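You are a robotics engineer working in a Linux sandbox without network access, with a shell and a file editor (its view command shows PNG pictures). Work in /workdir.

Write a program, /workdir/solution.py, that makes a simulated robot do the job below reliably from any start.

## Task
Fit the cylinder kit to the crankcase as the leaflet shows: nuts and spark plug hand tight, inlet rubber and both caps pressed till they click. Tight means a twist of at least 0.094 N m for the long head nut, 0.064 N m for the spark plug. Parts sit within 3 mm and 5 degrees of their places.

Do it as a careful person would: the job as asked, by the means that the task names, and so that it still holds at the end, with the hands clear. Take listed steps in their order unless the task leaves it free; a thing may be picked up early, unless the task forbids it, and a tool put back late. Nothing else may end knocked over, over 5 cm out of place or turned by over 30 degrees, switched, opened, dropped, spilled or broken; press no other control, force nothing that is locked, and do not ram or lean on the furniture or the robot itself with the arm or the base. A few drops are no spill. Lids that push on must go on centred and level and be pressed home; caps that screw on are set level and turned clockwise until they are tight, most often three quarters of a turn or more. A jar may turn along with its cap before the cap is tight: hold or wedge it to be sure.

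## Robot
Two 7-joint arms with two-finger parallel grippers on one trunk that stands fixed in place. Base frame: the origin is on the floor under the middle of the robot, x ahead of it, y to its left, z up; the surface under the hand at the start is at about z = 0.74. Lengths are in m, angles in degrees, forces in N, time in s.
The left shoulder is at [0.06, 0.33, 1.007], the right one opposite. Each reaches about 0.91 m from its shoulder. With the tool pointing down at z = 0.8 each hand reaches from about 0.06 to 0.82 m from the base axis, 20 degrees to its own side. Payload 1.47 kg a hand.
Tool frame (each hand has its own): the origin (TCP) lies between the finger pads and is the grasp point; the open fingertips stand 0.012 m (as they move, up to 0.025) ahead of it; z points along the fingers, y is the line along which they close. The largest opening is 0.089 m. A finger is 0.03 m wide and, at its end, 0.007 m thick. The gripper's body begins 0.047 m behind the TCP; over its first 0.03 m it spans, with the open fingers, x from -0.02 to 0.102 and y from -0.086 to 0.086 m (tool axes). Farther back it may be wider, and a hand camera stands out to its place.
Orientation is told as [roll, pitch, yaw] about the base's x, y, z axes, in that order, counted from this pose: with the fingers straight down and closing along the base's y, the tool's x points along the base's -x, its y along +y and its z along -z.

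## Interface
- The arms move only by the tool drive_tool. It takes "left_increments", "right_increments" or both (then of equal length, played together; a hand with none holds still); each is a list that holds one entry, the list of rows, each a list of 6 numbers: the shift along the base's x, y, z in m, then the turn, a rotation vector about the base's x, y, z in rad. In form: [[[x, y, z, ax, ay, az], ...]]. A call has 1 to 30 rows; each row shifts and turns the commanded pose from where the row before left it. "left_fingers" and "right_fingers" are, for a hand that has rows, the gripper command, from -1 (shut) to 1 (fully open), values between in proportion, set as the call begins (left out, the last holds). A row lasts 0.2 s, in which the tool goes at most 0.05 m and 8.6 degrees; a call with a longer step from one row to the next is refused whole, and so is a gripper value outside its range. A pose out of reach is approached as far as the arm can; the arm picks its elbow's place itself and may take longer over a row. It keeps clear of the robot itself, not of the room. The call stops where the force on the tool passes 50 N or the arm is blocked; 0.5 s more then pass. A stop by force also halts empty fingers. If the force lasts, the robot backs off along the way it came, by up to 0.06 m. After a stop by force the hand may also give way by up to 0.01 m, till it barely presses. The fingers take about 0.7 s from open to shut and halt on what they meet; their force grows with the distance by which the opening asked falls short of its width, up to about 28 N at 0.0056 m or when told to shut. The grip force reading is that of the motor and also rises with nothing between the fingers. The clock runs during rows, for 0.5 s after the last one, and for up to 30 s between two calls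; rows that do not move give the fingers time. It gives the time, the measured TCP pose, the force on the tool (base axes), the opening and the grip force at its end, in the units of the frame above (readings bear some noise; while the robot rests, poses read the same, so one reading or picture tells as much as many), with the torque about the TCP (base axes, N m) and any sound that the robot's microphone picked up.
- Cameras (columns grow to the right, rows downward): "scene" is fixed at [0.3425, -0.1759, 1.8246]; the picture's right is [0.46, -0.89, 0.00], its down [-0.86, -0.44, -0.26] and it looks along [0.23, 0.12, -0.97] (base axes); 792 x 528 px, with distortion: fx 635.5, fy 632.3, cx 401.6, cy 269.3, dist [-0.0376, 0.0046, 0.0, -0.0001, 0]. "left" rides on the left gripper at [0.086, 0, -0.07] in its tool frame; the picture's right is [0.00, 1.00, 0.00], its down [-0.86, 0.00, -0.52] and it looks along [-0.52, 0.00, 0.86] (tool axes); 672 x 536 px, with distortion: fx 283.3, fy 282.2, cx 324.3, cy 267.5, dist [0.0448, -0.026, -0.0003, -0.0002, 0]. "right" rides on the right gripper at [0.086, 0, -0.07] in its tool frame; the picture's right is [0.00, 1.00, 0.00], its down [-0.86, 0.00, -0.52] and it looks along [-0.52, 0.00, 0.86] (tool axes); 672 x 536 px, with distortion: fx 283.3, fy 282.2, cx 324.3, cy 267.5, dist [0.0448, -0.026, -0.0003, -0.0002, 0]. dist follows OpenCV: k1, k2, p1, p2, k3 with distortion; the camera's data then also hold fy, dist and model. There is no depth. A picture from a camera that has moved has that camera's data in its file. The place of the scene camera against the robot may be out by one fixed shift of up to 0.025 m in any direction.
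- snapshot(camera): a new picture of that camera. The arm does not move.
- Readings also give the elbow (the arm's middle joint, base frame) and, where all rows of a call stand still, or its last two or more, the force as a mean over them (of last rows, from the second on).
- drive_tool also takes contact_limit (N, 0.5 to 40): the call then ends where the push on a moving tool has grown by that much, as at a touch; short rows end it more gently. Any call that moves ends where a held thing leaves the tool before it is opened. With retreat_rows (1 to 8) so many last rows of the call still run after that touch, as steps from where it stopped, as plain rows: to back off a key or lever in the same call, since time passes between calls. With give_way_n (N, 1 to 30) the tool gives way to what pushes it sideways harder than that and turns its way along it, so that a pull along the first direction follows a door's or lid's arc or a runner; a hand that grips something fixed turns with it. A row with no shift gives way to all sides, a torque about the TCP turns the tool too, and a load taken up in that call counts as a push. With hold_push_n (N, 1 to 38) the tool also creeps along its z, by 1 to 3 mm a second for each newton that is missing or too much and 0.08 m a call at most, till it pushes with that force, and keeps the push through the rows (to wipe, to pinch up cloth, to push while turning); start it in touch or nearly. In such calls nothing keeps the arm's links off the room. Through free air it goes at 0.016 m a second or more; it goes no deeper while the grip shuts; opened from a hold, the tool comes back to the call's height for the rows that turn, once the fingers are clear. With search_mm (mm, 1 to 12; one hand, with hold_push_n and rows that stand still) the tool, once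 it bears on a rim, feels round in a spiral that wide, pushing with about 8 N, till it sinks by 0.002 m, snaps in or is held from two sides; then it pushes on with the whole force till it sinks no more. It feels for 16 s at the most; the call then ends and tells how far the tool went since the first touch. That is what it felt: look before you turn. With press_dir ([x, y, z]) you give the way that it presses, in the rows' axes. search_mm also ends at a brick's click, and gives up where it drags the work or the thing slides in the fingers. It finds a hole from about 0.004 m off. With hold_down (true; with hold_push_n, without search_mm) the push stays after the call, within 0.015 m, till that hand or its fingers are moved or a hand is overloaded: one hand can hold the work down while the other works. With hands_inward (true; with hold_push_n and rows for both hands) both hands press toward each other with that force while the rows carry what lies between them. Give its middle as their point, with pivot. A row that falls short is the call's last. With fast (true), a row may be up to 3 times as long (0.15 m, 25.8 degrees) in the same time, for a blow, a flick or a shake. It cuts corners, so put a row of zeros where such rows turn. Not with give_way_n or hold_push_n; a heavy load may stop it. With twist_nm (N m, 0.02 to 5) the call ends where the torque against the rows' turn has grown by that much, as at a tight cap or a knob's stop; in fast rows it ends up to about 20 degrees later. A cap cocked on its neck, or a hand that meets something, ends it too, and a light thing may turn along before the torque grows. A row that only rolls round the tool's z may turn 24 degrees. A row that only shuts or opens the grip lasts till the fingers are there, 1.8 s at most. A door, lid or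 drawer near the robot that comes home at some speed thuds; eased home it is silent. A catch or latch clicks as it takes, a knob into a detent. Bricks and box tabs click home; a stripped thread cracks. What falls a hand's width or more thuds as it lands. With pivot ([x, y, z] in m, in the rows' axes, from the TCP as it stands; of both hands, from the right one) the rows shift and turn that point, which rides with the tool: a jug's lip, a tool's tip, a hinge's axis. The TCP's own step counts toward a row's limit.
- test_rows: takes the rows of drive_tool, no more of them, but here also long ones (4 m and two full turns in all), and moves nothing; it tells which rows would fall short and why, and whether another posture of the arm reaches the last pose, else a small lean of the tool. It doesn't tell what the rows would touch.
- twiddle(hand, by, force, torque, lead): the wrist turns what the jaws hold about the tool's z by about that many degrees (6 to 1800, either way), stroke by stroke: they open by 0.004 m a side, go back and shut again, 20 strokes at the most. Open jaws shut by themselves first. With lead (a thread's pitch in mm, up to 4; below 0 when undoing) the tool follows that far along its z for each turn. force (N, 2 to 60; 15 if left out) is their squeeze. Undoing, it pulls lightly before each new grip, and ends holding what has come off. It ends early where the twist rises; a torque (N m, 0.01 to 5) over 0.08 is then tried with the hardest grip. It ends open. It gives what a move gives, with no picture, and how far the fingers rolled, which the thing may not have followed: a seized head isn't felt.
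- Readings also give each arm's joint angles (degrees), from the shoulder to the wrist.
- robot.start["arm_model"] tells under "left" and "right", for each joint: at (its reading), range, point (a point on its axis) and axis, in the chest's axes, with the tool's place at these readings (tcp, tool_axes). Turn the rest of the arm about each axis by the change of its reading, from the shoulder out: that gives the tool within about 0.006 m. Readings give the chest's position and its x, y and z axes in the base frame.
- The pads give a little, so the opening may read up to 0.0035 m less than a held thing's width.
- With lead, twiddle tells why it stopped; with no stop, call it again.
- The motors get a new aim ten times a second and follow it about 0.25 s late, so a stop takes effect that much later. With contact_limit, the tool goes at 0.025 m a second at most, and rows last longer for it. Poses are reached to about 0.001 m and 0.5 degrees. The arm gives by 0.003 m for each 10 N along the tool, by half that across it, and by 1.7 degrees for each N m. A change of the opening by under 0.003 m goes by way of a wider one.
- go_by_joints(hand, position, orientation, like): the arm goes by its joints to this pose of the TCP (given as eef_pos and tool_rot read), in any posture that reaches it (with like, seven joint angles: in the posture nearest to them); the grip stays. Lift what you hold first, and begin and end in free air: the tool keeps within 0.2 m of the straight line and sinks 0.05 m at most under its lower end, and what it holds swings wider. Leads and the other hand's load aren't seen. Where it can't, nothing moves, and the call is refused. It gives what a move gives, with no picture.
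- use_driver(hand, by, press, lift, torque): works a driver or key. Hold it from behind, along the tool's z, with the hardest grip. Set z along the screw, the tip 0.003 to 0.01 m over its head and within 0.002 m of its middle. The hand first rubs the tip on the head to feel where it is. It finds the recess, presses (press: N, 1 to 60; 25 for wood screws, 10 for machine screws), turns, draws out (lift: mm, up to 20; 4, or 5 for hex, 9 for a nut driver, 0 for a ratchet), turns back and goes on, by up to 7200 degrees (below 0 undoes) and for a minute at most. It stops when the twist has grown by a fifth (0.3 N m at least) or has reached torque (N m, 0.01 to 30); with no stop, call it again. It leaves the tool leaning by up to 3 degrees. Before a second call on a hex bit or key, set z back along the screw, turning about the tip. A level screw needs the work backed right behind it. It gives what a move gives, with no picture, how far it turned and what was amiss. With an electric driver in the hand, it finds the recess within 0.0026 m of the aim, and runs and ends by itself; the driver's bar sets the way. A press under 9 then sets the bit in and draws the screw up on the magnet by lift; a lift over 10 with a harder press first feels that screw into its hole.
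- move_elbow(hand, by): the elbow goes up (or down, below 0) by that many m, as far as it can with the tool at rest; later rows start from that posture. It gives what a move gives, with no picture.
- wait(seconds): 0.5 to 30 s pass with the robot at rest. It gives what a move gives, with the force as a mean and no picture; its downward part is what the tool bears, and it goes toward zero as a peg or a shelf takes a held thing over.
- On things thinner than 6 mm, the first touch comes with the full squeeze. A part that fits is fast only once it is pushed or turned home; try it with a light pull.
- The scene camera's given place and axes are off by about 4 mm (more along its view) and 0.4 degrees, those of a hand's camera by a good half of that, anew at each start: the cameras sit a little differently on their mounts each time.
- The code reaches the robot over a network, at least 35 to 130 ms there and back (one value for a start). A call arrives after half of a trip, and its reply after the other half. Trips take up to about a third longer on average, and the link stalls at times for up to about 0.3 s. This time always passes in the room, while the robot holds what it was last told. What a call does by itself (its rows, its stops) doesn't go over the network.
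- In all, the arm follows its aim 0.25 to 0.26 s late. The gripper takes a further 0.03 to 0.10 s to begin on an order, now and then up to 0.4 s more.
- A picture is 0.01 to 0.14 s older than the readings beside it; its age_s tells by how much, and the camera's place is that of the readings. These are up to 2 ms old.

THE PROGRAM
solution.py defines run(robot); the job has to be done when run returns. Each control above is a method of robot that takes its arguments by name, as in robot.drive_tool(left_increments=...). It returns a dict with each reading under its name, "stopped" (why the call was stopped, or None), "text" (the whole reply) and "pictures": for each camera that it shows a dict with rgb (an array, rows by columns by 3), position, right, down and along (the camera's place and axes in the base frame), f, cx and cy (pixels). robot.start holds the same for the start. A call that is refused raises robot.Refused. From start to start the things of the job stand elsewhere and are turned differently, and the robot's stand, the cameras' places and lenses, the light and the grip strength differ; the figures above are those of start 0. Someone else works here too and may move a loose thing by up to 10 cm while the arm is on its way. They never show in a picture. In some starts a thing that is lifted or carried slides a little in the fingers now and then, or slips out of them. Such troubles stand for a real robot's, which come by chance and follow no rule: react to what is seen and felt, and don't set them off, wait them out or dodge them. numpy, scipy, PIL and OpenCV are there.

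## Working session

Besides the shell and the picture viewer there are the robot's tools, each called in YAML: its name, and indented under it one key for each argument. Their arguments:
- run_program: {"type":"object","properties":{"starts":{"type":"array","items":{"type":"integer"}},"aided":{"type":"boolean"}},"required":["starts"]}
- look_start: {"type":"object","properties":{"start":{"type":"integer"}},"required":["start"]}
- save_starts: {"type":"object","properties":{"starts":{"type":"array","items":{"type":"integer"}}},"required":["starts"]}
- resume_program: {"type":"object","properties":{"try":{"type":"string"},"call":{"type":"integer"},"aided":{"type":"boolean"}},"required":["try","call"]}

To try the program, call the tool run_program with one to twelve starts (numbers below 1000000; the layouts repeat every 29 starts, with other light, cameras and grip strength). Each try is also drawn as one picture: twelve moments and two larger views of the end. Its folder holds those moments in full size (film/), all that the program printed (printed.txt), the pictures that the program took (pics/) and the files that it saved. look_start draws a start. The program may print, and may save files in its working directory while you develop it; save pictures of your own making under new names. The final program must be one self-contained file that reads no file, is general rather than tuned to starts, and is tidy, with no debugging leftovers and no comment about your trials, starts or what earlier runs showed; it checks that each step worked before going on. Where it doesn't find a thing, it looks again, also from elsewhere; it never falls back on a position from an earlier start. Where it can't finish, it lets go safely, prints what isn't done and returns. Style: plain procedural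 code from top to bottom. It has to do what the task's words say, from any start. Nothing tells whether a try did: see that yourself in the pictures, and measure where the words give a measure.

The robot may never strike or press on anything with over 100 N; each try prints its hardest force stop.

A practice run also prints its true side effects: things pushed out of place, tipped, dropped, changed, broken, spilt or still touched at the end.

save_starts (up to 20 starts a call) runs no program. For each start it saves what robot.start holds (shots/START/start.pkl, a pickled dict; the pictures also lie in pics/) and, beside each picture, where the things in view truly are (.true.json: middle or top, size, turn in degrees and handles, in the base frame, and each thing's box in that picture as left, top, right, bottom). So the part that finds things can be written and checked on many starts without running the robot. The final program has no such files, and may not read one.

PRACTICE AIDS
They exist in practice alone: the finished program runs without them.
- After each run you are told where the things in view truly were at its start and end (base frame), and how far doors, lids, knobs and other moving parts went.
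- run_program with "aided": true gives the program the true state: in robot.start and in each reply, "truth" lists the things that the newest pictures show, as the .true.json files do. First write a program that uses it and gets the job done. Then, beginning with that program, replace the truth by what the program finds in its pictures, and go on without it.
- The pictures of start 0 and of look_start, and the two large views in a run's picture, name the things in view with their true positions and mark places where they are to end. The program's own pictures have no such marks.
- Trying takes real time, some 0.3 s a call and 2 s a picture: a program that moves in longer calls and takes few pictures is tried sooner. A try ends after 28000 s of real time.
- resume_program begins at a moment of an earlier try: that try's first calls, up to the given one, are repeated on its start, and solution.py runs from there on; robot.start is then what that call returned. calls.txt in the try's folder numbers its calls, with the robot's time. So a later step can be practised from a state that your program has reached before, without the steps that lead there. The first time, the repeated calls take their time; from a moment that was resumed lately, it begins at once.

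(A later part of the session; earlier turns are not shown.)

```bash
cd /workdir && cat src/e_find.py
```

```text
# ---------------------------------------------------------------- finding things

# Ranges of log(red/green), log(blue/green) and log(green), counted from the colour of the table.
COLOURS = {
    'green': (-0.07, 0.10, -0.10, 0.09, -9, 9), 'blue': (-0.2, 0.17, 0.22, 9, -9, 9),
    'mint': (-0.25, -0.05, -0.14, 0.0, -0.3, 9), 'copper': (0.47, 0.85, -0.6, -0.08, -9, 9),
    'brass': (0.03, 0.62, -1.5, -0.27, -9, 9), 'zinc': (-0.03, 0.43, -0.48, -0.08, -9, 9),
    'red': (0.85, 9, -9, 9, -9, 9), 'yellow': (0.3, 0.85, -9, -0.6, -0.4, 9),
    'black': (0.14, 0.40, 0.03, 0.32, -9, 0.0), 'grey': (0.14, 0.43, -0.08, 0.26, -9, 9)}
TINTS = {'left': 0, 'right': 0}
CELL = 3 * MM
GRID = np.stack(np.meshgrid(np.arange(0.15, 1.05, CELL), np.arange(-0.85, 0.75, CELL), indexing='ij'), -1)
LEVEL, FREE = (3, 3, 0.3, 0.2, 0.2, 8), (3, 3, 3, 6, 6, 8)      # slack of a fit

# fixtures: the crankcase, boards and leaflet. loose and fitted: the parts. mistaken: what a closer look did not
# bear out. table: its edges. lost: the hand and the place at which a part last went missing.
WORLD = Record(fixtures={}, loose=[], fitted=[], mistaken=[], table=None, lost=None)
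LOAD = {'left': None, 'right': None}                            # what each hand holds: the part and its pose in the tool


def thing(name, shape, T, score=1.0):
    return Record(name=name, shape=shape, T=T, score=score, body=placed(shape, T), relief=None, views=[])


def everything(*skip):
    return [item for item in (*WORLD.fixtures.values(), *WORLD.loose, *WORLD.fitted) if all(item is not s for s in skip)]


def middle(item):
    corners = np.vstack(item.body.corners)
    return (corners.min(0) + corners.max(0)) / 2


def uncovered(view, shapes):
    """1 for the pixels that none of the shapes covers."""
    mask = np.ones(view.rgb.shape[:2], np.float32)
    for corners in (c for shape in shapes for c in shape.corners):
        cv2.fillConvexPoly(mask, cv2.convexHull(project(view, corners).clip(-2000, 2000).astype(np.int32)), 0)
    return mask


def prepare(view):
    """Adds to the view its colours and the run of its edges, and counts its colours toward the camera's tint."""
    r, g, b = np.moveaxis(np.log(cv2.GaussianBlur(view.rgb, (0, 0), 0.8) + 3), -1, 0)
    view.tones, view.colours = np.dstack([r - g, b - g, g]), {}
    view.free = cv2.erode(uncovered(view, [view.gripper]), np.ones((11, 11)))
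    u, w, _ = view.tones[(view.free > 0) & (g > 3.5)][::7].T
    TINTS[view.hand] += np.histogram2d(u, w, 100, [[-0.6, 0.4]] * 2)[0]
    gx, gy = view.slopes
    run = np.dstack([dot(gx, gx) - dot(gy, gy), 2 * dot(gx, gy)])
    size = np.hypot(run[..., 0], run[..., 1])
    view.busy = size / (size + 0.05 ** 2)
    view.run = cv2.GaussianBlur(run * (view.free / (size + 0.05 ** 2))[..., None], (0, 0), 1.5)
    return view


def table_tone(hand):
    """The table's colour in that hand's camera: the commonest one that has the boards' colour beside it."""
    counts = np.sqrt(cv2.GaussianBlur(TINTS[hand], (0, 0), 1.5))
    both = counts[:55, :65] * counts[28:83, 7:72]
    return -0.595 + 0.01 * np.array(np.unravel_index(both.argmax(), both.shape))


def coloured(view, colour):
    """1 for the pixels that have that colour."""
    if colour not in view.colours:
        table = [] if colour == 'green' else view.tones[..., 2][coloured(view, 'green') * view.free > 0]
        tone = np.r_[table_tone(view.hand), np.median(table) if len(table) > 5000 else 4.6]
        limits = COLOURS['grey' if colour == 'steel' else colour] + tone.repeat(2)
        view.colours[colour] = cv2.inRange(view.tones, limits[::2], limits[1::2])
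    return view.colours[colour] / np.float32(255)


def ground_plan(views, colour, height, masks=None):
    """For each cell of GRID, the share of the views that see that colour there, at that height. Near views count more."""
    rough = np.dstack([GRID[::10, ::10], np.full(GRID[::10, ::10].shape[:2], height)])
    index = np.stack(np.indices(GRID.shape[:2])[::-1], -1) / 10
    total = 0
    for view, mask in zip(views, masks or [v.free for v in views]):
        nearness = np.minimum(0.35 / np.linalg.norm(rough - camera(view)[:3, 3], axis=-1), 1) ** 4
        there = sample(np.dstack([project(view, rough), nearness]).astype(np.float32), index)
        shown = coloured(view, colour) * (view.busy if colour == 'steel' else 1)
        total = total + there[..., 2:] * cv2.remap(np.dstack([shown * mask, mask]), there[..., :2], None, cv2.INTER_LINEAR)
    return total[..., 0] / (total[..., 1] + 0.15)


def peaks(answer, apart, most, least):
    """The highest cells of the answer, some way apart."""
    answer, found = answer.copy(), []
    while len(found) < most and answer.max() > least:
        i, j = np.unravel_index(answer.argmax(), answer.shape)
        found.append((i, j))
        cv2.circle(answer, (int(j), int(i)), int(apart / CELL), -1.0, -1)
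    return found


def rectangles(plan, length, width, yaws, most=1, open_back=False):
    """Poses of rectangles (sizes in mm) that stand out of the plan."""
    reach = int(np.hypot(length, width) * MM / 2 / CELL) + 8
    answers = []
    for yaw in yaws:
        offsets = (np.stack(np.indices((2 * reach + 1,) * 2), -1) - reach) * CELL / MM @ turn(Z, yaw)[:2, :2]
        out = (np.abs(offsets) - [length / 2, width / 2]).max(-1)
        counted = offsets[..., 0] < (0 if open_back else np.inf)
        inside, outside = (out < 0) & (out > -25) & counted, (out > 0) & (out < 15) & counted
        answers.append(cv2.filter2D(plan, -1, np.float32(inside / inside.sum() - outside / outside.sum())))
    return [pose([*GRID[cell], 0], turn(Z, yaws[np.array([a[cell] for a in answers]).argmax()]))
            for cell in peaks(np.max(answers, 0), 0.8 * width * MM, most, 0.1)]


def best_views(views, point, screens=(), most=4):
    """The nearest views in which the point shows."""
    ranked = []
    for view in views:
        eye, uv = camera(view)[:3, 3], project(view, point)
        if (dot(point - eye, camera(view)[:3, 2]) > 0 and in_picture(view, uv, 12) and view.free[int(uv[1]), int(uv[0])]
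                and not hidden(point[None], eye, screens)[0]):
            ranked.append((np.linalg.norm(point - eye), len(ranked), view))
    return [view for _, _, view in sorted(ranked)[:most]]


def fit_fixture(name, shape, guesses, views):
    fits = [fit(shape, T, views, (8, 8, 0.3, 0.1, 0.1, 5), (8, 8, 6, 4, 3, 2, 1.5, 1, 1), most=300) for T in guesses]
    best = max(fits, key=lambda f: f.evidence)
    return thing(name, shape, best.T, best.score)


def find_crankcase(views):
    plates = rectangles(ground_plan(views, 'blue', TABLE + 0.012), 189, 139, range(0, 180, 4))
    guesses = [T @ pose([0, 0, DECK], turn(Z, yaw)) @ pose([-0.028, 0, 0]) for T in plates for yaw in (0, 180)]
    found = fit_fixture('crankcase', CRANKCASE, guesses, views) if guesses else None
    return found if found and found.score > 0.18 else None


def find_surroundings(views):
    """Enters the table's edges, the boards and the leaflet in WORLD."""
    green = ground_plan(views, 'green', TABLE)
    green = cv2.morphologyEx(np.uint8(green > 0.5), cv2.MORPH_OPEN, np.ones((5, 5)))
    xs, ys = GRID[green.sum(1) > 50, 0, 0], GRID[0, green.sum(0) > 40, 1]
    WORLD.table = Record(front=xs.min(), right=ys.min(), left=ys.max())
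    inside = (GRID[..., 0] > xs.min()) & (GRID[..., 1] > ys.min()) & (GRID[..., 1] < ys.max())
    grey = ground_plan(views, 'grey', BOARD) * inside
    back = GRID[..., 0] > xs.min() + 0.35
    printed = (grey + ground_plan(views, 'blue', BOARD) - green) * back
    for T in rectangles(printed, 80, 420, range(-45, 46, 3), open_back=True):
        WORLD.fixtures['leaflet'] = fit_fixture('leaflet', LEAFLET, [T @ pose([-0.041, 0, TABLE])], views)
    boards = sorted(rectangles(grey * (GRID[..., 0] < xs.min() + 0.42), 280, 220, range(-45, 46, 3), 2), key=lambda T: -T[1, 3])
    for T, name, shape in zip(boards, ('left board', 'right board'), (LEFT_BOARD, RIGHT_BOARD)):
        WORLD.fixtures[name] = fit_fixture(name, shape, [shifted(T, BOARD * Z)], views)


def standing(skip=None):
    """The things that may hide others."""
    return [item for item in everything(skip) if not item.name.endswith('board')]


def screens_for(point, skip=None):
    """The hulls of the other things that may stand between a camera and the point."""
    return [hull for item in standing(skip) for hull, corners in zip(item.body.hulls, item.body.corners)
            if corners[:, 2].max() > point[2] - 0.03 and np.linalg.norm(corners.mean(0) - point) < 0.2]


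def resting(shape, axes, spot):
    """The pose in which the shape, so turned, stands with its middle on the spot."""
    corners = np.vstack(shape.corners) @ axes.T
    low, high = corners.min(0), corners.max(0)
    return pose(spot - [*(low + high)[:2] / 2, low[2]], axes)


def rough_poses(kind, spot, views, screens, most=3):
    """Poses near the spot in which the part's edges run best with those in the views."""
    reach, pace = 6 * MM + kind.size * 0.3, 1.8 * MM + kind.size / 70
    steps = np.arange(-reach, reach + MM, pace)
    offsets = np.array(list(product(steps, steps, (0, BOARD - TABLE, 17 * MM))))
    ranked = []
    for i, rest in enumerate(kind.rests):
        period = 360 if i else min(kind.symmetry, 180)
        for yaw in np.arange(0, period, 7.5 if kind.size > 0.05 and period > ROUND else 15):
            T = resting(kind.shape, turn(Z, yaw) @ rest, np.r_[spot, TABLE])
            total, count = np.zeros(len(offsets)), 20
            for view in views:
                edges = kind.shape.edges[visible_edges(kind.shape, shifted(T, 9 * MM * Z), view, screens, 90)]
                if len(edges):
                    points = carry(T, edges[:, :3])
                    uv = project(view, points)
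                    u, v = unit(project(view, points + 0.1 * MM * edges[:, 3:6] @ T[:3, :3].T) - uv).T
                    moves = project(view, points.mean(0) + offsets) - project(view, points.mean(0))
                    total += np.einsum('ijk,jk->i', sample(view.run, uv + moves[:, None]), np.c_[v * v - u * u, -2 * u * v])
                    count += len(edges)
            ranked.append((-total.max() / count, len(ranked), shifted(T, offsets[total.argmax()])))
    return [T for _, _, T in sorted(ranked)[:most]]


def colour_share(item, views):
    """How much of what the views show of the part has its colour."""
    shown = area = 1e-6
    for view in views:
        mask = (1 - uncovered(view, [item.body])) * view.free
        shown, area = shown + (mask * coloured(view, KINDS[item.name].colour)).sum(), area + mask.sum()
    return shown / area


def best_fit(shape, guesses, views, screens):
    return max((fit(shape, T, views, FREE, (3, 2, 2, 1.5, 1, 1), screens) for T in guesses), key=lambda f: f.evidence)


def polished(name, found, views, screens):
    """Tries whether the part fits better leaning a little, or turned by quarters."""
    kind = KINDS[name]
    centre = pose(np.vstack(kind.shape.corners).mean(0) * Z)
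    for turns in ([turn(axis, 11) for axis in (X, Y, -X, -Y)], [turn(Z, a) for a in range(90, kind.symmetry, 90)]) * 2:
        guesses = [found.T] + [found.T @ centre @ pose(axes=R) @ inverse(centre) for R in turns]
        found = best_fit(kind.shape, guesses, views, screens)
    return found


def unexplained(view):
    """1 for the pixels that show the table, a board or the crankcase's plate and nothing that is known to stand there."""
    table, eye = WORLD.table, camera(view)[:3, 3]
    flat = ('left board', 'right board', 'crankcase')
    mask = view.free * uncovered(view, [Record(corners=item.body.corners[item.name in flat:]) for item in everything()])
    for board in (item for item in everything() if item.name.endswith('board')):
        for uv in project(view, board.body.edges[:, :3]).clip(-50, 2000):
            cv2.circle(mask, (int(uv[0]), int(uv[1])), 3, 0, -1)
    uv = np.stack(np.indices(mask[::8, ::8].shape)[::-1], -1) * 8 + 4
    sights = sight_lines(view, uv).reshape(*uv.shape[:2], 3)
    x, y, _ = np.moveaxis(eye + sights * (TABLE - eye[2]) / np.minimum(sights[..., 2:], -0.01), -1, 0)
    inside = (x > table.front - 0.04) & (x < table.front + 0.6) & (y > table.right + 0.02) & (y < table.left + 0.05)
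    return mask * cv2.resize(np.float32(inside), mask.shape[::-1])


def on_table(points):
    table, x, y = WORLD.table, points[..., 0], points[..., 1]
    return (x > table.front - 0.01) & (x < table.front + 0.53) & (y > table.right + 0.03) & (y < table.left + 0.02)


def seeds(name, views, masks, most):
    """The spots of the table that look most like the part."""
    kind = KINDS[name]
    height = np.ptp(np.vstack(kind.shape.corners)[:, 2])
    plan = np.max([ground_plan(views, kind.colour, TABLE + 5 * MM + share * height, masks) for share in (0.25, 0.7)], 0)
    width = kind.size / CELL
    answer = (cv2.GaussianBlur(plan, (0, 0), width / 4) - 0.7 * cv2.GaussianBlur(plan, (0, 0), width / 1.5)) * on_table(GRID)
    return [np.r_[GRID[cell], BOARD + height / 2] for cell in peaks(answer, 0.7 * kind.size + 6 * MM, most, 0.05)]


def grounded(shape, T):
    """The pose, lifted if the shape would dip into the table or a board."""
    dips = np.array([TABLE, BOARD]) - carry(T, np.vstack(shape.corners))[:, 2].min()
    return shifted(T, dips[(dips > 0) & (dips < 4 * MM)].sum() * Z)


def rated(name, found, views):
    """The fit as a thing, whose score also tells how well its colour agrees."""
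    item = thing(name, KINDS[name].shape, grounded(KINDS[name].shape, found.T))
    item.score = found.score * min(colour_share(item, views) / KINDS[name].filled, 1) * on_table(middle(item))
    return item


def candidate(name, point, views):
    """The part as it fits best near the point, or None."""
    kind, screens = KINDS[name], screens_for(point)
    near = best_views(views, point, screens)
    if not near:
        return None
    found = best_fit(kind.shape, rough_poses(kind, point[:2], near, screens), near, screens)
    if kind.size > 0.03 and found.score > 0.12:
        found = polished(name, found, near, screens)
    return rated(name, found, near)


def on_holders(name, views):
    """The part as it fits on each of the holders that the boards have for it."""
    for board, x, y in HOLDERS.get(name, []):
        if board in WORLD.fixtures:
            T = WORLD.fixtures[board].T @ pose([x * MM, y * MM, 8 * MM])
            screens = screens_for(T[:3, 3])
            near = best_views(views, T[:3, 3], screens)
            if near:
                yield rated(name, fit(KINDS[name].shape, T, near, LEVEL, (2, 2, 1.5, 1, 1), screens), near)


def overlapping(a, b):
    apart = np.linalg.norm((middle(a) - middle(b))[:2])
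    return (apart < 0.3 * (KINDS[a.name].size + KINDS[b.name].size) + 3 * MM
            or any((hull[:, :3] @ middle(a) - hull[:, 3]).max() < 2 * MM for hull in b.body.hulls))


def missing(name):
    held = [load.item for load in LOAD.values() if load]
    return KINDS[name].count - sum(item.name == name for item in WORLD.loose + WORLD.fitted + held)


def accept(found):
    """Enters the best of the parts found in WORLD, as far as they are missing."""
    for item in sorted(filter(None, found), key=lambda item: -item.score):
        clash = any(overlapping(item, other) for other in WORLD.loose + [o for o in WORLD.mistaken if o.name == item.name])
        if item.score > 0.16 and missing(item.name) and not clash:
            WORLD.loose.append(item)


def find_parts(views):
    """Searches the views for the parts that are missing, the most telling ones first."""
    for group in (('plug cap', 'inlet cap'), ('reed block', 'inlet rubber'), ('barrel', 'head'),
                  ('head gasket', 'base gasket', 'washer'), ('nut', 'dowel'), ('spark plug',)):
        accept([item for name in group if missing(name) for item in on_holders(name, views)])
        names = [name for name in group if missing(name)]
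        masks = [unexplained(view) for view in views if names]
        accept([candidate(name, point, views) for name in names
                for point in seeds(name, views, masks, missing(name) + (7 if KINDS[name].size < 0.03 else 3))])
```

```bash
cd /workdir && cat src/f_room.py src/g_survey.py
```

```text
# ---------------------------------------------------------------- room to move

CORNER, FLOOR_SIZE = np.array([0.0, -0.95]), (1200, 1800)      # the relief: heights on cells of 1 mm


def cells(points):
    index = ((points[..., :2] - CORNER) / MM + 0.5).astype(int)
    return index[..., 0].clip(0, FLOOR_SIZE[0] - 1), index[..., 1].clip(0, FLOOR_SIZE[1] - 1)


def patches(item):
    """For each hull of the thing, the cells that it covers and its top on them."""
    if item.relief is None:
        item.relief = []
        for planes, corners in zip(item.body.hulls, item.body.corners):
            i, j = cells(corners)
            window = np.s_[i.min():i.max() + 1, j.min():j.max() + 1]
            x, y = np.ogrid[window]
            top, bottom = corners[:, 2].max(), corners[:, 2].min()
            for nx, ny, nz, d in planes:
                level = (d - nx * (CORNER[0] + x * MM) - ny * (CORNER[1] + y * MM)) / (nz if abs(nz) > 1e-6 else 1e-6)
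                top, bottom = (np.minimum(top, level), bottom) if nz >= -1e-6 else (top, np.maximum(bottom, level))
            item.relief.append((window, np.where(top >= bottom, top, 0).astype(np.float32)))
    return item.relief


def relief(things):
    """The height of those things and of what stands round the table."""
    heights = np.full(FLOOR_SIZE, TABLE, np.float32)
    if WORLD.table:
        table = WORLD.table
        (_, near, _), (wall, basket, laundry) = cells(np.array(
            [[0, table.right + 0.015], [table.front + 0.17, table.left + 0.042], [0, table.left + 0.075]]))
        heights[:, :wall], heights[near:, basket:], heights[near:, laundry:] = 3, TABLE + 0.088, TABLE + 0.11
    for item in things:
        for window, top in patches(item):
            np.maximum(heights[window], top, out=heights[window])
    return heights


def widened(heights, by):
    shape = cv2.MORPH_ELLIPSE if by < 8 else cv2.MORPH_RECT
    return cv2.dilate(heights, cv2.getStructuringElement(shape, (2 * by + 1,) * 2))


def skyline(by):
    """The widened relief, with room above the table for a part that stands where it is not known to."""
    return np.maximum(widened(relief(everything()), by), TABLE + 0.07)


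def headroom(heights, T, points):
    """By how much the points, carried by each of the poses T, stay above the heights."""
    world = points @ np.swapaxes(T[..., :3, :3], -1, -2) + T[..., None, :3, 3]
    return (world[..., 2] - heights[cells(world)]).min(-1)


def skin(boxes, pace):
    """Points on the faces of the boxes."""
    points = []
    for low, high in boxes:
        grid = np.stack(np.meshgrid(*[np.linspace(a, b, int((b - a) / pace) + 2) for a, b in zip(low, high)]), -1)
        points.append(grid[((grid == low) | (grid == high)).any(-1)])
    return np.vstack(points)


def hand_points(hand, width):
    """A rough skin of the hand and of what it holds."""
    points, load = skin(gripper_boxes(width), 0.025), LOAD[hand]
    return np.vstack([points, carry(load.T, np.vstack(load.item.shape.corners))]) if load else points


def strain(hand, T):
    """0 for poses that the arm takes with ease, 1 at the limit of its reach, of a joint or of its side of the table."""
    joints, stretch, _, wrist = posture(hand, T)
    near = np.linalg.norm((wrist - SHOULDER[hand])[..., :2], axis=-1)
    across = np.maximum(-SIDE[hand] * wrist[..., 1], -SIDE[hand] * T[..., 1, 3] - 0.05)
    apart = np.linalg.norm(T[..., :3, 3] - 0.247 * T[..., :3, 2] - SHOULDER[OTHER[hand]], axis=-1)
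    return np.max([(stretch - 0.605) / 0.03, (0.2 - near) / 0.07, (np.abs(joints[..., 6]) - 125) / 30,
                   (np.abs(joints[..., 4]) - 70) / 45, (25 - joints[..., 5]) / 17, (joints[..., 5] - 125) / 25,
                   (across - 0.05) / 0.15, (0.29 - apart) / 0.06, 0 * stretch], 0)


def bearings(hand, T):
    """A pose of the tool as seen from the shoulder: distance, azimuth, height, lean (two parts) and yaw."""
    offset = T[:3, 3] - SHOULDER[hand]
    axes = turn(Z, -heading(offset)) @ T[:3, :3]
    lean = unit(np.cross(-Z, axes[:, 2])) * angle(-Z, axes[:, 2])
    yaw = heading(-(Rotation.from_rotvec(-lean, degrees=True).as_matrix() @ axes)[:, 0]) % 360
    return np.array([np.hypot(*offset[:2]), heading(offset), T[2, 3], lean[0], lean[1], yaw])


def from_bearings(hand, b):
    about_z = lambda degrees: Rotation.from_rotvec(degrees[:, None] * Z, degrees=True)
    lean = Rotation.from_rotvec(np.c_[b[:, 3:5], 0 * b[:, 0]], degrees=True)
    T = np.tile(np.eye(4), (len(b), 1, 1))
    T[:, :3, :3] = (about_z(b[:, 1]) * lean * about_z(b[:, 5])).as_matrix() @ DOWN
    T[:, :3, 3] = np.c_[about_z(b[:, 1]).apply(X)[:, :2] * b[:, :1] + SHOULDER[hand][:2], b[:, 2]]
    return T


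def between(a, b):
    """Bearings from a to b, a row of the drive apart."""
    step = b - a
    length = np.linalg.norm([step[0], np.radians(step[1]) * max(a[0], b[0]), step[2]])
    swing = np.linalg.norm([step[3], step[4], step[1] + step[5]])
    return np.linspace(a, b, int(max(length / 0.04, swing / 7.5)) + 2)


def route(hand, *stops):
    """Poses through the stops (bearings), leaning outward wherever the arm would else be too short."""
    path = np.vstack([stops[:1]] + [between(a, b)[1:] for a, b in zip(stops, stops[1:]) if np.abs(a - b).max() > 1e-6])
    for _ in range(25):
        short = posture(hand, from_bearings(hand, path))[1] > 0.637
        if short.any():
            path[short, 4] -= 1.5
    return from_bearings(hand, path)


def follow(hand, poses, width=None):
    rows = [row for a, b in zip([tool(hand), *poses], poses) for row in steps_between(a, b, 0.047)]
    return not drive(hand, rows + STILL, width)


def travel(hand, goal, width=None):
    """Takes the hand up as far as needed, across, and down to the goal. A wide swing is made joint by joint
    and nearly upright, which keeps the elbow from wandering."""
    start, end = bearings(hand, tool(hand)), bearings(hand, goal)
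    swing = np.abs(end - start)[[1, 5]].sum() > 50
    tops = np.array([start, start, end, end])
    if swing:
        tops[1:3, 3:5] *= 20 / np.maximum(np.linalg.norm(tops[1:3, 3:5], axis=1, keepdims=True), 20)
    heights, points = skyline(30 if swing else 15), hand_points(hand, max(opening(hand), width or 0))
    heights[heights > 2] = TABLE
    across = route(hand, *tops)
    lack = (0.03 if swing else 0.015) - headroom(heights, across, points)
    tops[:, 2] = np.maximum(tops[:, 2], (across[:, 2, 3] + lack)[lack > 0].max(initial=0))
    if swing:
        up, down = route(hand, start, *tops[:2])[1:], route(hand, *tops[2:], end)
        there = ((not len(up) or follow(hand, up)) and (jump(hand, down[0]) or follow(hand, route(hand, *tops[1:3])))
                 and follow(hand, [*down[1:-1], goal], width))
    else:
        there = follow(hand, [*route(hand, start, *tops, end)[1:-1], goal], width)
    if not there or not arrived(hand, goal):
        raise Trouble(f'the {hand} hand did not get where it should')


def arrived(hand, goal):
    miss = difference(goal, tool(hand))
    return np.linalg.norm(miss[:3]) < 12 * MM and np.linalg.norm(miss[3:]) < np.radians(4)


def parking(hand):
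    return pose([0.28, SIDE[hand] * 0.44, 1.12], turn(Z, SIDE[hand] * 110) @ DOWN)


def looking(point, yaw, elevation, distance):
    """The pose of the tool from which its camera looks at the point, clear of the fingers."""
    axes = turn(Z, yaw) @ turn(Y, elevation - 68) @ DOWN
    sight = turn(Z, yaw) @ turn(Y, elevation) @ X
    return pose(point - distance * sight - axes @ CAMERA_MOUNT[:3, 3], axes)


def viewpoints(hand, points, elevation, distance, skip=None):
    """The poses from which the hand sees most of the points; from farther off if there are none so near."""
    point = points.mean(0)
    heights, body, screens = skyline(20), hand_points(hand, WIDE), screens_for(point, skip)
    for farther in (0, 0.04, 0.09, 0.15):
        poses = np.array([looking(point, yaw, elevation, distance + farther) for yaw in range(0, 360, 15)])
        poses = poses[(headroom(heights, poses, body) > 0.01) & (strain(hand, poses) < 0.9)]
        if len(poses) > 2:
            break
    shown = np.array([np.mean(~hidden(points, carry(T, CAMERA_MOUNT[:3, 3]), screens)) for T in poses])
    return list(poses[shown >= 0.8 * shown.max(initial=0)])


def look_from(hand, T):
    travel(hand, T, WIDE)
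    return prepare(photograph(hand))
# ---------------------------------------------------------------- looking round

CRANKCASE_SEEN = {}                                            # the crankcase's pose as each hand measures it
OUTLOOKS = ((0.40, 0.36, 70, 15), (0.40, 0.08, 45, 15), (0.56, 0.06, 35, -10), (0.64, 0.12, 170, 15),
            (0.64, 0.36, 180, 15), (0.56, 0.36, -55, -10))     # place, yaw and lean of the left camera
OVERVIEWS = (((0, 0), 0), ((-0.04, 0.07), -15), ((0.03, -0.05), 15))      # shift and swing of the cameras


def use(hand):
    """Makes room for that hand."""
    if not arrived(OTHER[hand], parking(OTHER[hand])):
        travel(OTHER[hand], parking(OTHER[hand]))


def take_stand():
    """Brings both arms into the posture in which they work."""
    for hand in SHOULDER:
        glide(hand, shifted(tool(hand), max(1.12 - tool(hand)[2, 3], 0) * Z), width=WIDE)
        if not jump(hand, parking(hand)):
            travel(hand, parking(hand))


def overview(shift=(0, 0), swing=0):
    """Pictures of the whole table, by each hand of its own half."""
    views = []
    for hand, side in SIDE.items():
        use(hand)
        for x, y, yaw, lean in OUTLOOKS:
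            eye = np.array([x + shift[0], side * (y + shift[1]), 1.09])
            axes = turn(Z, side * (yaw + swing)) @ turn(Y, lean) @ DOWN
            with suppress(Trouble):
                views.append(look_from(hand, pose(eye - axes @ CAMERA_MOUNT[:3, 3], axes)))
    return views


def calibrate(hand, views):
    """Measures how the hand's camera sits on its mount: on the crankcase or, if that is far off, on the hand's board."""
    use(hand)
    target = WORLD.fixtures['crankcase']
    if bearings(hand, target.T)[0] > 0.66:
        target = WORLD.fixtures.get(hand + ' board', target)
    point, views = carry(target.T, [0.01, 0, 0.02]), [v for v in views if v.hand == hand]
    for share, elevation in ((0.02, 50), (0.35, 70), (0.65, 45), (0.98, 60)):
        poses = sorted(viewpoints(hand, point[None], elevation, 0.2, target), key=lambda T: posture(hand, T)[0][6])
        if poses:
            views.append(look_from(hand, poses[int(share * len(poses))]))
    fit(target.shape, target.T, views, (5, 5, 1, 0.2, 0.2, 3), (8, 6, 4, 3, 2, 1.5, 1, 1, 1), calibrate=True)
    found = fit(CRANKCASE, WORLD.fixtures['crankcase'].T, views, (5, 5, 1, 0.2, 0.2, 3), (6, 4, 3, 2, 1.5, 1, 1))
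    CRANKCASE_SEEN[hand] = found.T
    WORLD.fixtures['crankcase'] = thing('crankcase', CRANKCASE, found.T, found.score)
    return views


def survey():
    """Finds the crankcase, what stands round it and the parts."""
    views = []
    for shift, swing in OVERVIEWS:
        views += overview(shift, swing)
        crankcase = find_crankcase(views)
        if crankcase:
            break
    else:
        raise Trouble('the crankcase was not found')
    WORLD.fixtures['crankcase'] = crankcase
    find_surroundings(views)
    views = calibrate('right', views) + calibrate('left', views)
    for name, item in WORLD.fixtures.items():
        WORLD.fixtures[name] = fit_fixture(name, item.shape, [item.T], views)
    find_parts(views)


def close_views(hand, points, yaw, distance, skip=None, elevations=(50, 68, 40, 30)):
    """Two pictures of the points from different sides, the second nearer to that yaw of the hand."""
    views = []
    for aside, elevation in zip((95, 45, 70, 0), elevations):
        poses = viewpoints(hand, np.reshape(points, (-1, 3)), elevation, distance, skip) if len(views) < 2 else []
        if poses:
            wanted = yaw + (aside if yaw < 180 else -aside)
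            with suppress(Trouble):
                views.append(look_from(hand, min(poses, key=lambda T: abs(bearings(hand, T)[5] - wanted))))
    return views


def look_round(hand, point):
    """Searches round the place where a part went missing."""
    use(hand)
    find_parts([view for yaw in (190, 350) for view in close_views(hand, np.r_[point[:2], BOARD], yaw, 0.28)])


def search(name):
    """Searches the whole table for a part, from more and more places."""
    views, wanted = [], missing(name)
    for shift, swing in OVERVIEWS[::-1]:
        if missing(name) == wanted:
            views += overview(shift, swing)
            find_parts(views)
    if missing(name) == wanted:
        WORLD.mistaken.clear()
        find_parts(views)
```

```bash
cd /workdir && cat src/h_plan.py
```

```text
# ---------------------------------------------------------------- choosing hand and hold

SPARE = 8 * MM                                                 # how much wider than a part the fingers are opened


def reliefs(things):
    heights = relief(things)
    return [widened(heights, by) for by in (1, 5, 12)]


@lru_cache(None)
def hand_skin(width):
    """Fine points on the fingers, both open and holding, and coarser ones on the rest of the hand."""
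    shut, wide = gripper_boxes(width + 2 * MM), gripper_boxes(min(width + SPARE, WIDE))
    return skin([*shut[:2], *wide[:4]], 3 * MM), skin(wide[4:], 9 * MM)


def room(maps, tools, width):
    """For poses of the tool: by how much the hand clears everything, and a cost for passing close by."""
    fingers, rest = hand_skin(width)
    clear = np.minimum(headroom(maps[0], tools, fingers), headroom(maps[1], tools, rest) - 2 * MM)
    raised = moved(tools, np.maximum(-clear, 0)[:, None] * Z)
    return clear, 0.6 * (headroom(maps[1], raised, fingers) < -MM) + 0.6 * (headroom(maps[2], raised, rest) < 5 * MM)


def moved(tools, by):
    """The poses, each shifted by its own vector or all by the same."""
    tools = tools.copy()
    tools[:, :3, 3] += by
    return tools


def arm_cost(hand, *tools):
    """What the poses ask of the arm; infinite where it cannot take them all."""
    worst = np.max([strain(hand, T) for T in tools], 0)
    return np.where(worst < 1, worst ** 2 + angle(tools[0][:, :3, 2], -Z) / 40, np.inf)


def spun(T, period):
    return np.array([T @ pose(axes=turn(Z, a)) for a in range(0, 360, period)])


def approach(kind, hold):
    """From how far back the fingers come to the part."""
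    nearest = carry(inverse(hold.tool), np.vstack(kind.shape.corners))[:, 2].min()
    return min(fingertip(hold.width) - nearest + 12 * MM, 0.06)


def cheapest(costs, poses, hold):
    return Record(cost=costs.min(), T=poses[costs.argmin()], hold=hold)


def for_both_hands(holds):
    return {(hand, i): hold for hand in SHOULDER for i, hold in enumerate(holds)}


def ways_at(kind, holds, poses, maps):
    """For each of the holds (by hand and name), the best of those poses of the part for taking it up or setting it down."""
    ways = {}
    for key, hold in holds.items():
        tools = poses @ hold.tool
        tools, level = tools[np.abs(tools[:, 2, 1]) < 0.45], poses[np.abs(tools[:, 2, 1]) < 0.45]
        before = [moved(tools, -share * approach(kind, hold) * tools[:, :3, 2]) for share in (0.5, 1)]
        costs = arm_cost(key[0], tools, before[1], moved(tools, 0.025 * Z)) + hold.cost + 8 * tools[:, 2, 1] ** 2
        fair = np.flatnonzero(np.isfinite(costs))
        if len(fair):
            (clear, close), *others = (room(maps, T[fair], hold.width) for T in (tools, *before))
            clear = np.min([clear] + [c for c, _ in others], 0)
            costs = np.where(clear > 0.1 * MM, costs[fair] + close + np.maximum(2 - clear / MM, 0), np.inf)
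            if np.isfinite(costs.min()):
                ways[key] = cheapest(costs, level[fair], hold)
    return ways


def pinches(points, tips):
    """For fingers that close along y with their tips at those places (x, z): the width of the points between them,
    its middle, and a cost that is infinite unless they are held at two faces opposite each other."""
    y, xz = points[:, 1], points[None, :, ::2]
    between = (np.abs(xz[..., 0] - tips[:, :1]) < 16.5 * MM) & (xz[..., 1] < tips[:, 1:])
    low, high = np.where(between, y, 1).min(1), np.where(between, y, -1).max(1)
    faces = [(between & (np.abs(y - side[:, None]) < 0.6 * MM))[..., None] for side in (low, high)]
    start = np.max([np.where(face, xz, 1).min(1) for face in faces], 0)
    end = np.min([np.where(face, xz, -1).max(1) for face in faces], 0)
    touch = (start + end) / 2
    inside = np.minimum(tips[:, 1] - touch[:, 1], 15.5 * MM - np.abs(touch[:, 0] - tips[:, 0]))
    fair = ((end - start).min(1) > -MM) & (inside > 1.5 * MM) & (high - low > 5 * MM) & (high - low < 0.0845)
    fair &= (tips[:, 1] - points[:, 2].min() < 0.055) & (tips[:, 1] - touch[:, 1] < 0.035)
    costs = np.maximum(5 - inside / MM, 0) / 3 + np.maximum(8 - np.linalg.norm(end - start, axis=1) / MM, 0) / 4
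    return high - low, np.c_[touch[:, 0], (low + high) / 2, touch[:, 1]], np.where(fair, costs, np.inf)


def found_holds(item, maps, anywhere=False):
    """Holds for a part however it lies, worked out from its shape: one for each turn and lean of the tool.
    Those that leave its foot free, so that it can be stood on that, come first."""
    centre, axis, holds = middle(item), item.T[:3, 2], {}
    points = item.body.edges[::len(item.body.edges) // 1200 + 1, :3] - centre
    level = heading(item.T[:3, np.abs(item.T[2, :3]).argmin()])
    heights = points[:, 2].min() + MM * np.array([1, 2, 3.5, 6, 10.5, 16, 25, 40, 63])
    for yaw, pitch in product(range(0, 360, 15), (-55, -45, -35, -18, -8, 0, 8, 18, 35, 45, 55)):
        ahead, axes = turn(Z, level + yaw)[:, 0], turn(Z, level + yaw) @ turn(Y, pitch) @ DOWN
        hands = [hand for hand in SHOULDER if anywhere or strain(hand, pose(centre - 0.01 * axes[:, 2], axes)) < 1.3]
        if not hands:
            continue
        tips = np.array([share * (np.ptp(points @ ahead) / 2 + 0.012) * ahead + (height + 15.7 * MM * abs(axes[2, 0])) * Z
                         for share in np.linspace(-1, 1, 21) for height in heights[heights < points[:, 2].max()]])
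        past_foot = tips @ axis - 15.7 * MM * abs(axes[:, 0] @ axis) < (points @ axis).min() + MM
        tips = tips @ axes
        widths, touches, costs = pinches(points @ axes, tips[:, ::2])
        costs += np.abs(touches @ axes.T @ ahead) / 0.01
        ranks = costs + 2.5 * past_foot * (angle(axes[:, 2], -axis) < 60)
        best = Record(rank=7, hold=None)
        for i in np.argsort(ranks)[:60]:
            if ranks[i] < best.rank and costs[i] < 5:
                width = round(widths[i], 3)
                T = pose(centre + axes @ [tips[i, 0], touches[i, 1], tips[i, 2] - fingertip(width)], axes)
                clear = room(maps, T[None], width)[0][0]
                rank = ranks[i] + max(2 - clear / MM, 0)
                if clear > 0.1 * MM and rank < best.rank:
                    best = Record(rank=rank, hold=Record(tool=inverse(item.T) @ T, width=width, cost=1 + costs[i] / 2,
                                                         straight=False, grazes=False))
        holds.update({(hand, (yaw, pitch)): best.hold for hand in hands if best.hold})
    return holds


def ways_out(item, maps, doubt=False):
    """The ways to take the part up: by its usual holds and, if these are poor or in doubt, by holds found for how it lies."""
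    kind = KINDS[item.name]
    ways = ways_at(kind, for_both_hands(kind.holds), spun(item.T, kind.symmetry), maps)
    if doubt or min([way.cost for way in ways.values()], default=9) > 3 or angle(item.T[:3, 2], Z) > 20:
        ways.update(ways_at(kind, found_holds(item, maps), item.T[None], maps))
    return ways


def ways_in(step, holds, *skip):
    """For each of the holds, the best way to put the part in, and how far above its seat it has to be let go."""
    kind, maps, ways = KINDS[step.name], reliefs(everything(*skip)), {}
    spins = spun(step.seat, ROUND if step.thread else kind.symmetry)
    for (hand, i), hold in holds.items():
        tools = WORLD.fixtures['crankcase'].T @ spins @ hold.tool
        costs = arm_cost(hand, tools, moved(tools, (step.entry + 3 * MM) * Z))
        if step.thread:
            costs += np.abs(posture(hand, tools)[0][:, 6]) / 150 if hold.straight else np.inf
        fair = np.flatnonzero(np.isfinite(costs))
        if len(fair):
            clear, close = room(maps, tools[fair], hold.width)
            rise = np.maximum(MM - clear, 0)
            costs = np.where(rise <= step.drop, costs[fair] + close + rise / 0.05 + (rise > step.entry - MM), np.inf)
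            if np.isfinite(costs.min()):
                ways[hand, i] = cheapest(costs, spins[fair], hold)
                ways[hand, i].rise = rise[costs.argmin()]
    return ways


def best_pair(first, second):
    """The hand and hold with which a part is best taken in the first way and left in the second."""
    plans = [Record(key=key, hand=key[0], hold=first[key].hold, take=first[key], leave=second[key], direct=True,
                    cost=first[key].cost + second[key].cost) for key in first if key in second]
    return min(plans, key=lambda plan: plan.cost, default=None)


def free_spots(kind, heights, most=7):
    """Places on the table or a board with room all round, the nearest to the crankcase first."""
    heights, table = heights[::4, ::4], WORLD.table
    spots = np.dstack([*(CORNER[:, None, None] + np.indices(heights.shape) * 4 * MM), heights])
    inside = on_table(spots) & (spots[..., 0] > table.front + 0.02) & (spots[..., 1] < table.left - 0.02)
    space = 4 * MM * np.max([cv2.distanceTransform(np.uint8(inside & (np.abs(heights - level) < 1.5 * MM)), cv2.DIST_L2, 5)
                             for level in (TABLE, BOARD)], 0) - 0.7 * kind.size
    reach = np.max([np.linalg.norm(spots[..., :2] - SHOULDER[hand][:2], axis=-1) for hand in SHOULDER], 0)
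    far = np.linalg.norm(spots[..., :2] - WORLD.fixtures['crankcase'].T[:2, 3], axis=-1)
    answer = (1 + 12 * np.minimum(space, 0.05) - 3 * np.maximum(reach - 0.66, 0) - far / 2) * (space > 8 * MM)
    return [spots[cell] for cell in peaks(answer, 0.06, most, 0)]


def rights(hold):
    """Whether the part so held can be turned upright."""
    return angle(hold.tool[:3, 2], -Z) < 60 and abs(hold.tool[2, 1]) < 0.02


def stagings(item, axes, takes, onward, maps, sectors):
    """Plans that leave the part, so turned but facing any way, on a free spot. They bear the cost of taking it onward."""
    kind = KINDS[item.name]
    holds = {key: takes[key].hold for key in sorted(takes, key=lambda key: takes[key].cost + abs(takes[key].hold.tool[0, 2]))[:20]}
    for spot in free_spots(kind, relief(everything())) if holds else []:
        poses = np.array([resting(kind.shape, turn(Z, yaw) @ axes, spot) for yaw in range(0, 360, 15)])
        for plan in filter(None, (best_pair(takes, ways_at(kind, holds, some, maps)) for some in np.split(poses, sectors))):
            plan.direct, plan.cost = False, plan.cost + 2 + min(onward(plan.leave.T), default=25)
            yield plan


def by_free_spot(item, takes, ways, maps):
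    """Plans that set the part down on a free spot: upright if that can be done, else as it lies."""
    kind, usual = KINDS[item.name], {key: way.hold for key, way in ways.items()}
    put = lambda T: [way.cost + ways[key].cost for key, way in ways_at(kind, usual, spun(T, kind.symmetry), maps).items()]
    righting = {key: way for key, way in takes.items() if rights(way.hold)}
    plans = list(stagings(item, np.eye(3), righting, put, maps, 4 if kind.symmetry > 90 else 1))
    if not takes or any(plan.cost < 12 for plan in plans):
        return plans
    clear = thing(item.name, kind.shape, resting(kind.shape, item.T[:3, :3], np.array([0.5, 0, TABLE])))
    holds = {key: hold for key, hold in found_holds(clear, reliefs([]), True).items() if rights(hold)}
    right = lambda T: [way.cost + 8 for way in ways_at(kind, holds, T[None], maps).values()]
    return plans + list(stagings(item, item.T[:3, :3], takes, right, maps, 6))


def plan_for(item, tried):
    """How to take the part next: straight to its place if it is due and that can be done well, else to a free spot.
    What has been tried before costs more, and so does a hand that has yet to look at the part."""
    step, maps, plans = step_for(item), reliefs(everything(item)), []
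    takes, usual = ways_out(item, maps, tried['left'] + tried['right'] > 2), for_both_hands(KINDS[item.name].holds)
    for key, way in takes.items():
        way.cost += 0.7 * tried[key] + 0.3 * tried[key[0]] ** 2 + 0.5 * (not seen_by(key[0], item))
    ways = ways_in(step, usual)
    if step is STEPS[len(WORLD.fitted)]:
        unusual = ways_in(step, {key: way.hold for key, way in takes.items() if key not in usual and rights(way.hold)})
        for way in unusual.values():
            way.cost += 4
        plans += filter(None, [best_pair(takes, ways | unusual)])
    if not plans or plans[0].cost > 5:
        plans += by_free_spot(item, takes, ways, maps)
    for plan in plans:
        plan.item = item
    return min(plans, key=lambda plan: plan.cost, default=None)


def best_plan(items, tried):
    return min(filter(None, (plan_for(item, tried) for item in items)), key=lambda plan: plan.cost, default=None)


def step_for(item):
    return next(step for step in STEPS[len(WORLD.fitted):] if step.name == item.name)


def neighbours(item):
    return [other for other in WORLD.loose if 0 < np.linalg.norm(middle(other) - middle(item)) < 0.16]


def in_the_way(item):
    """The loose parts without which this one could be taken up."""
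    near = neighbours(item)
    if not ways_out(item, reliefs(everything(item, *near))):
        return []
    return [other for other in near if ways_out(item, reliefs(everything(item, other)))] or near


def shut_in(item):
    """Whether the engine, built up as far as it will be by then, leaves no way to take the part up."""
    crankcase, last = WORLD.fixtures['crankcase'].T, step_for(item)
    built = [thing(step.name, KINDS[step.name].shape, crankcase @ step.seat) for step in takewhile(lambda s: s is not last, STEPS)]
    return (np.linalg.norm(middle(item) - crankcase[:3, 3]) < 0.25
            and not ways_out(item, reliefs([*WORLD.fixtures.values(), *built])))


def seen_by(hand, item):
    return any(view.hand == hand for view in item.views)
```

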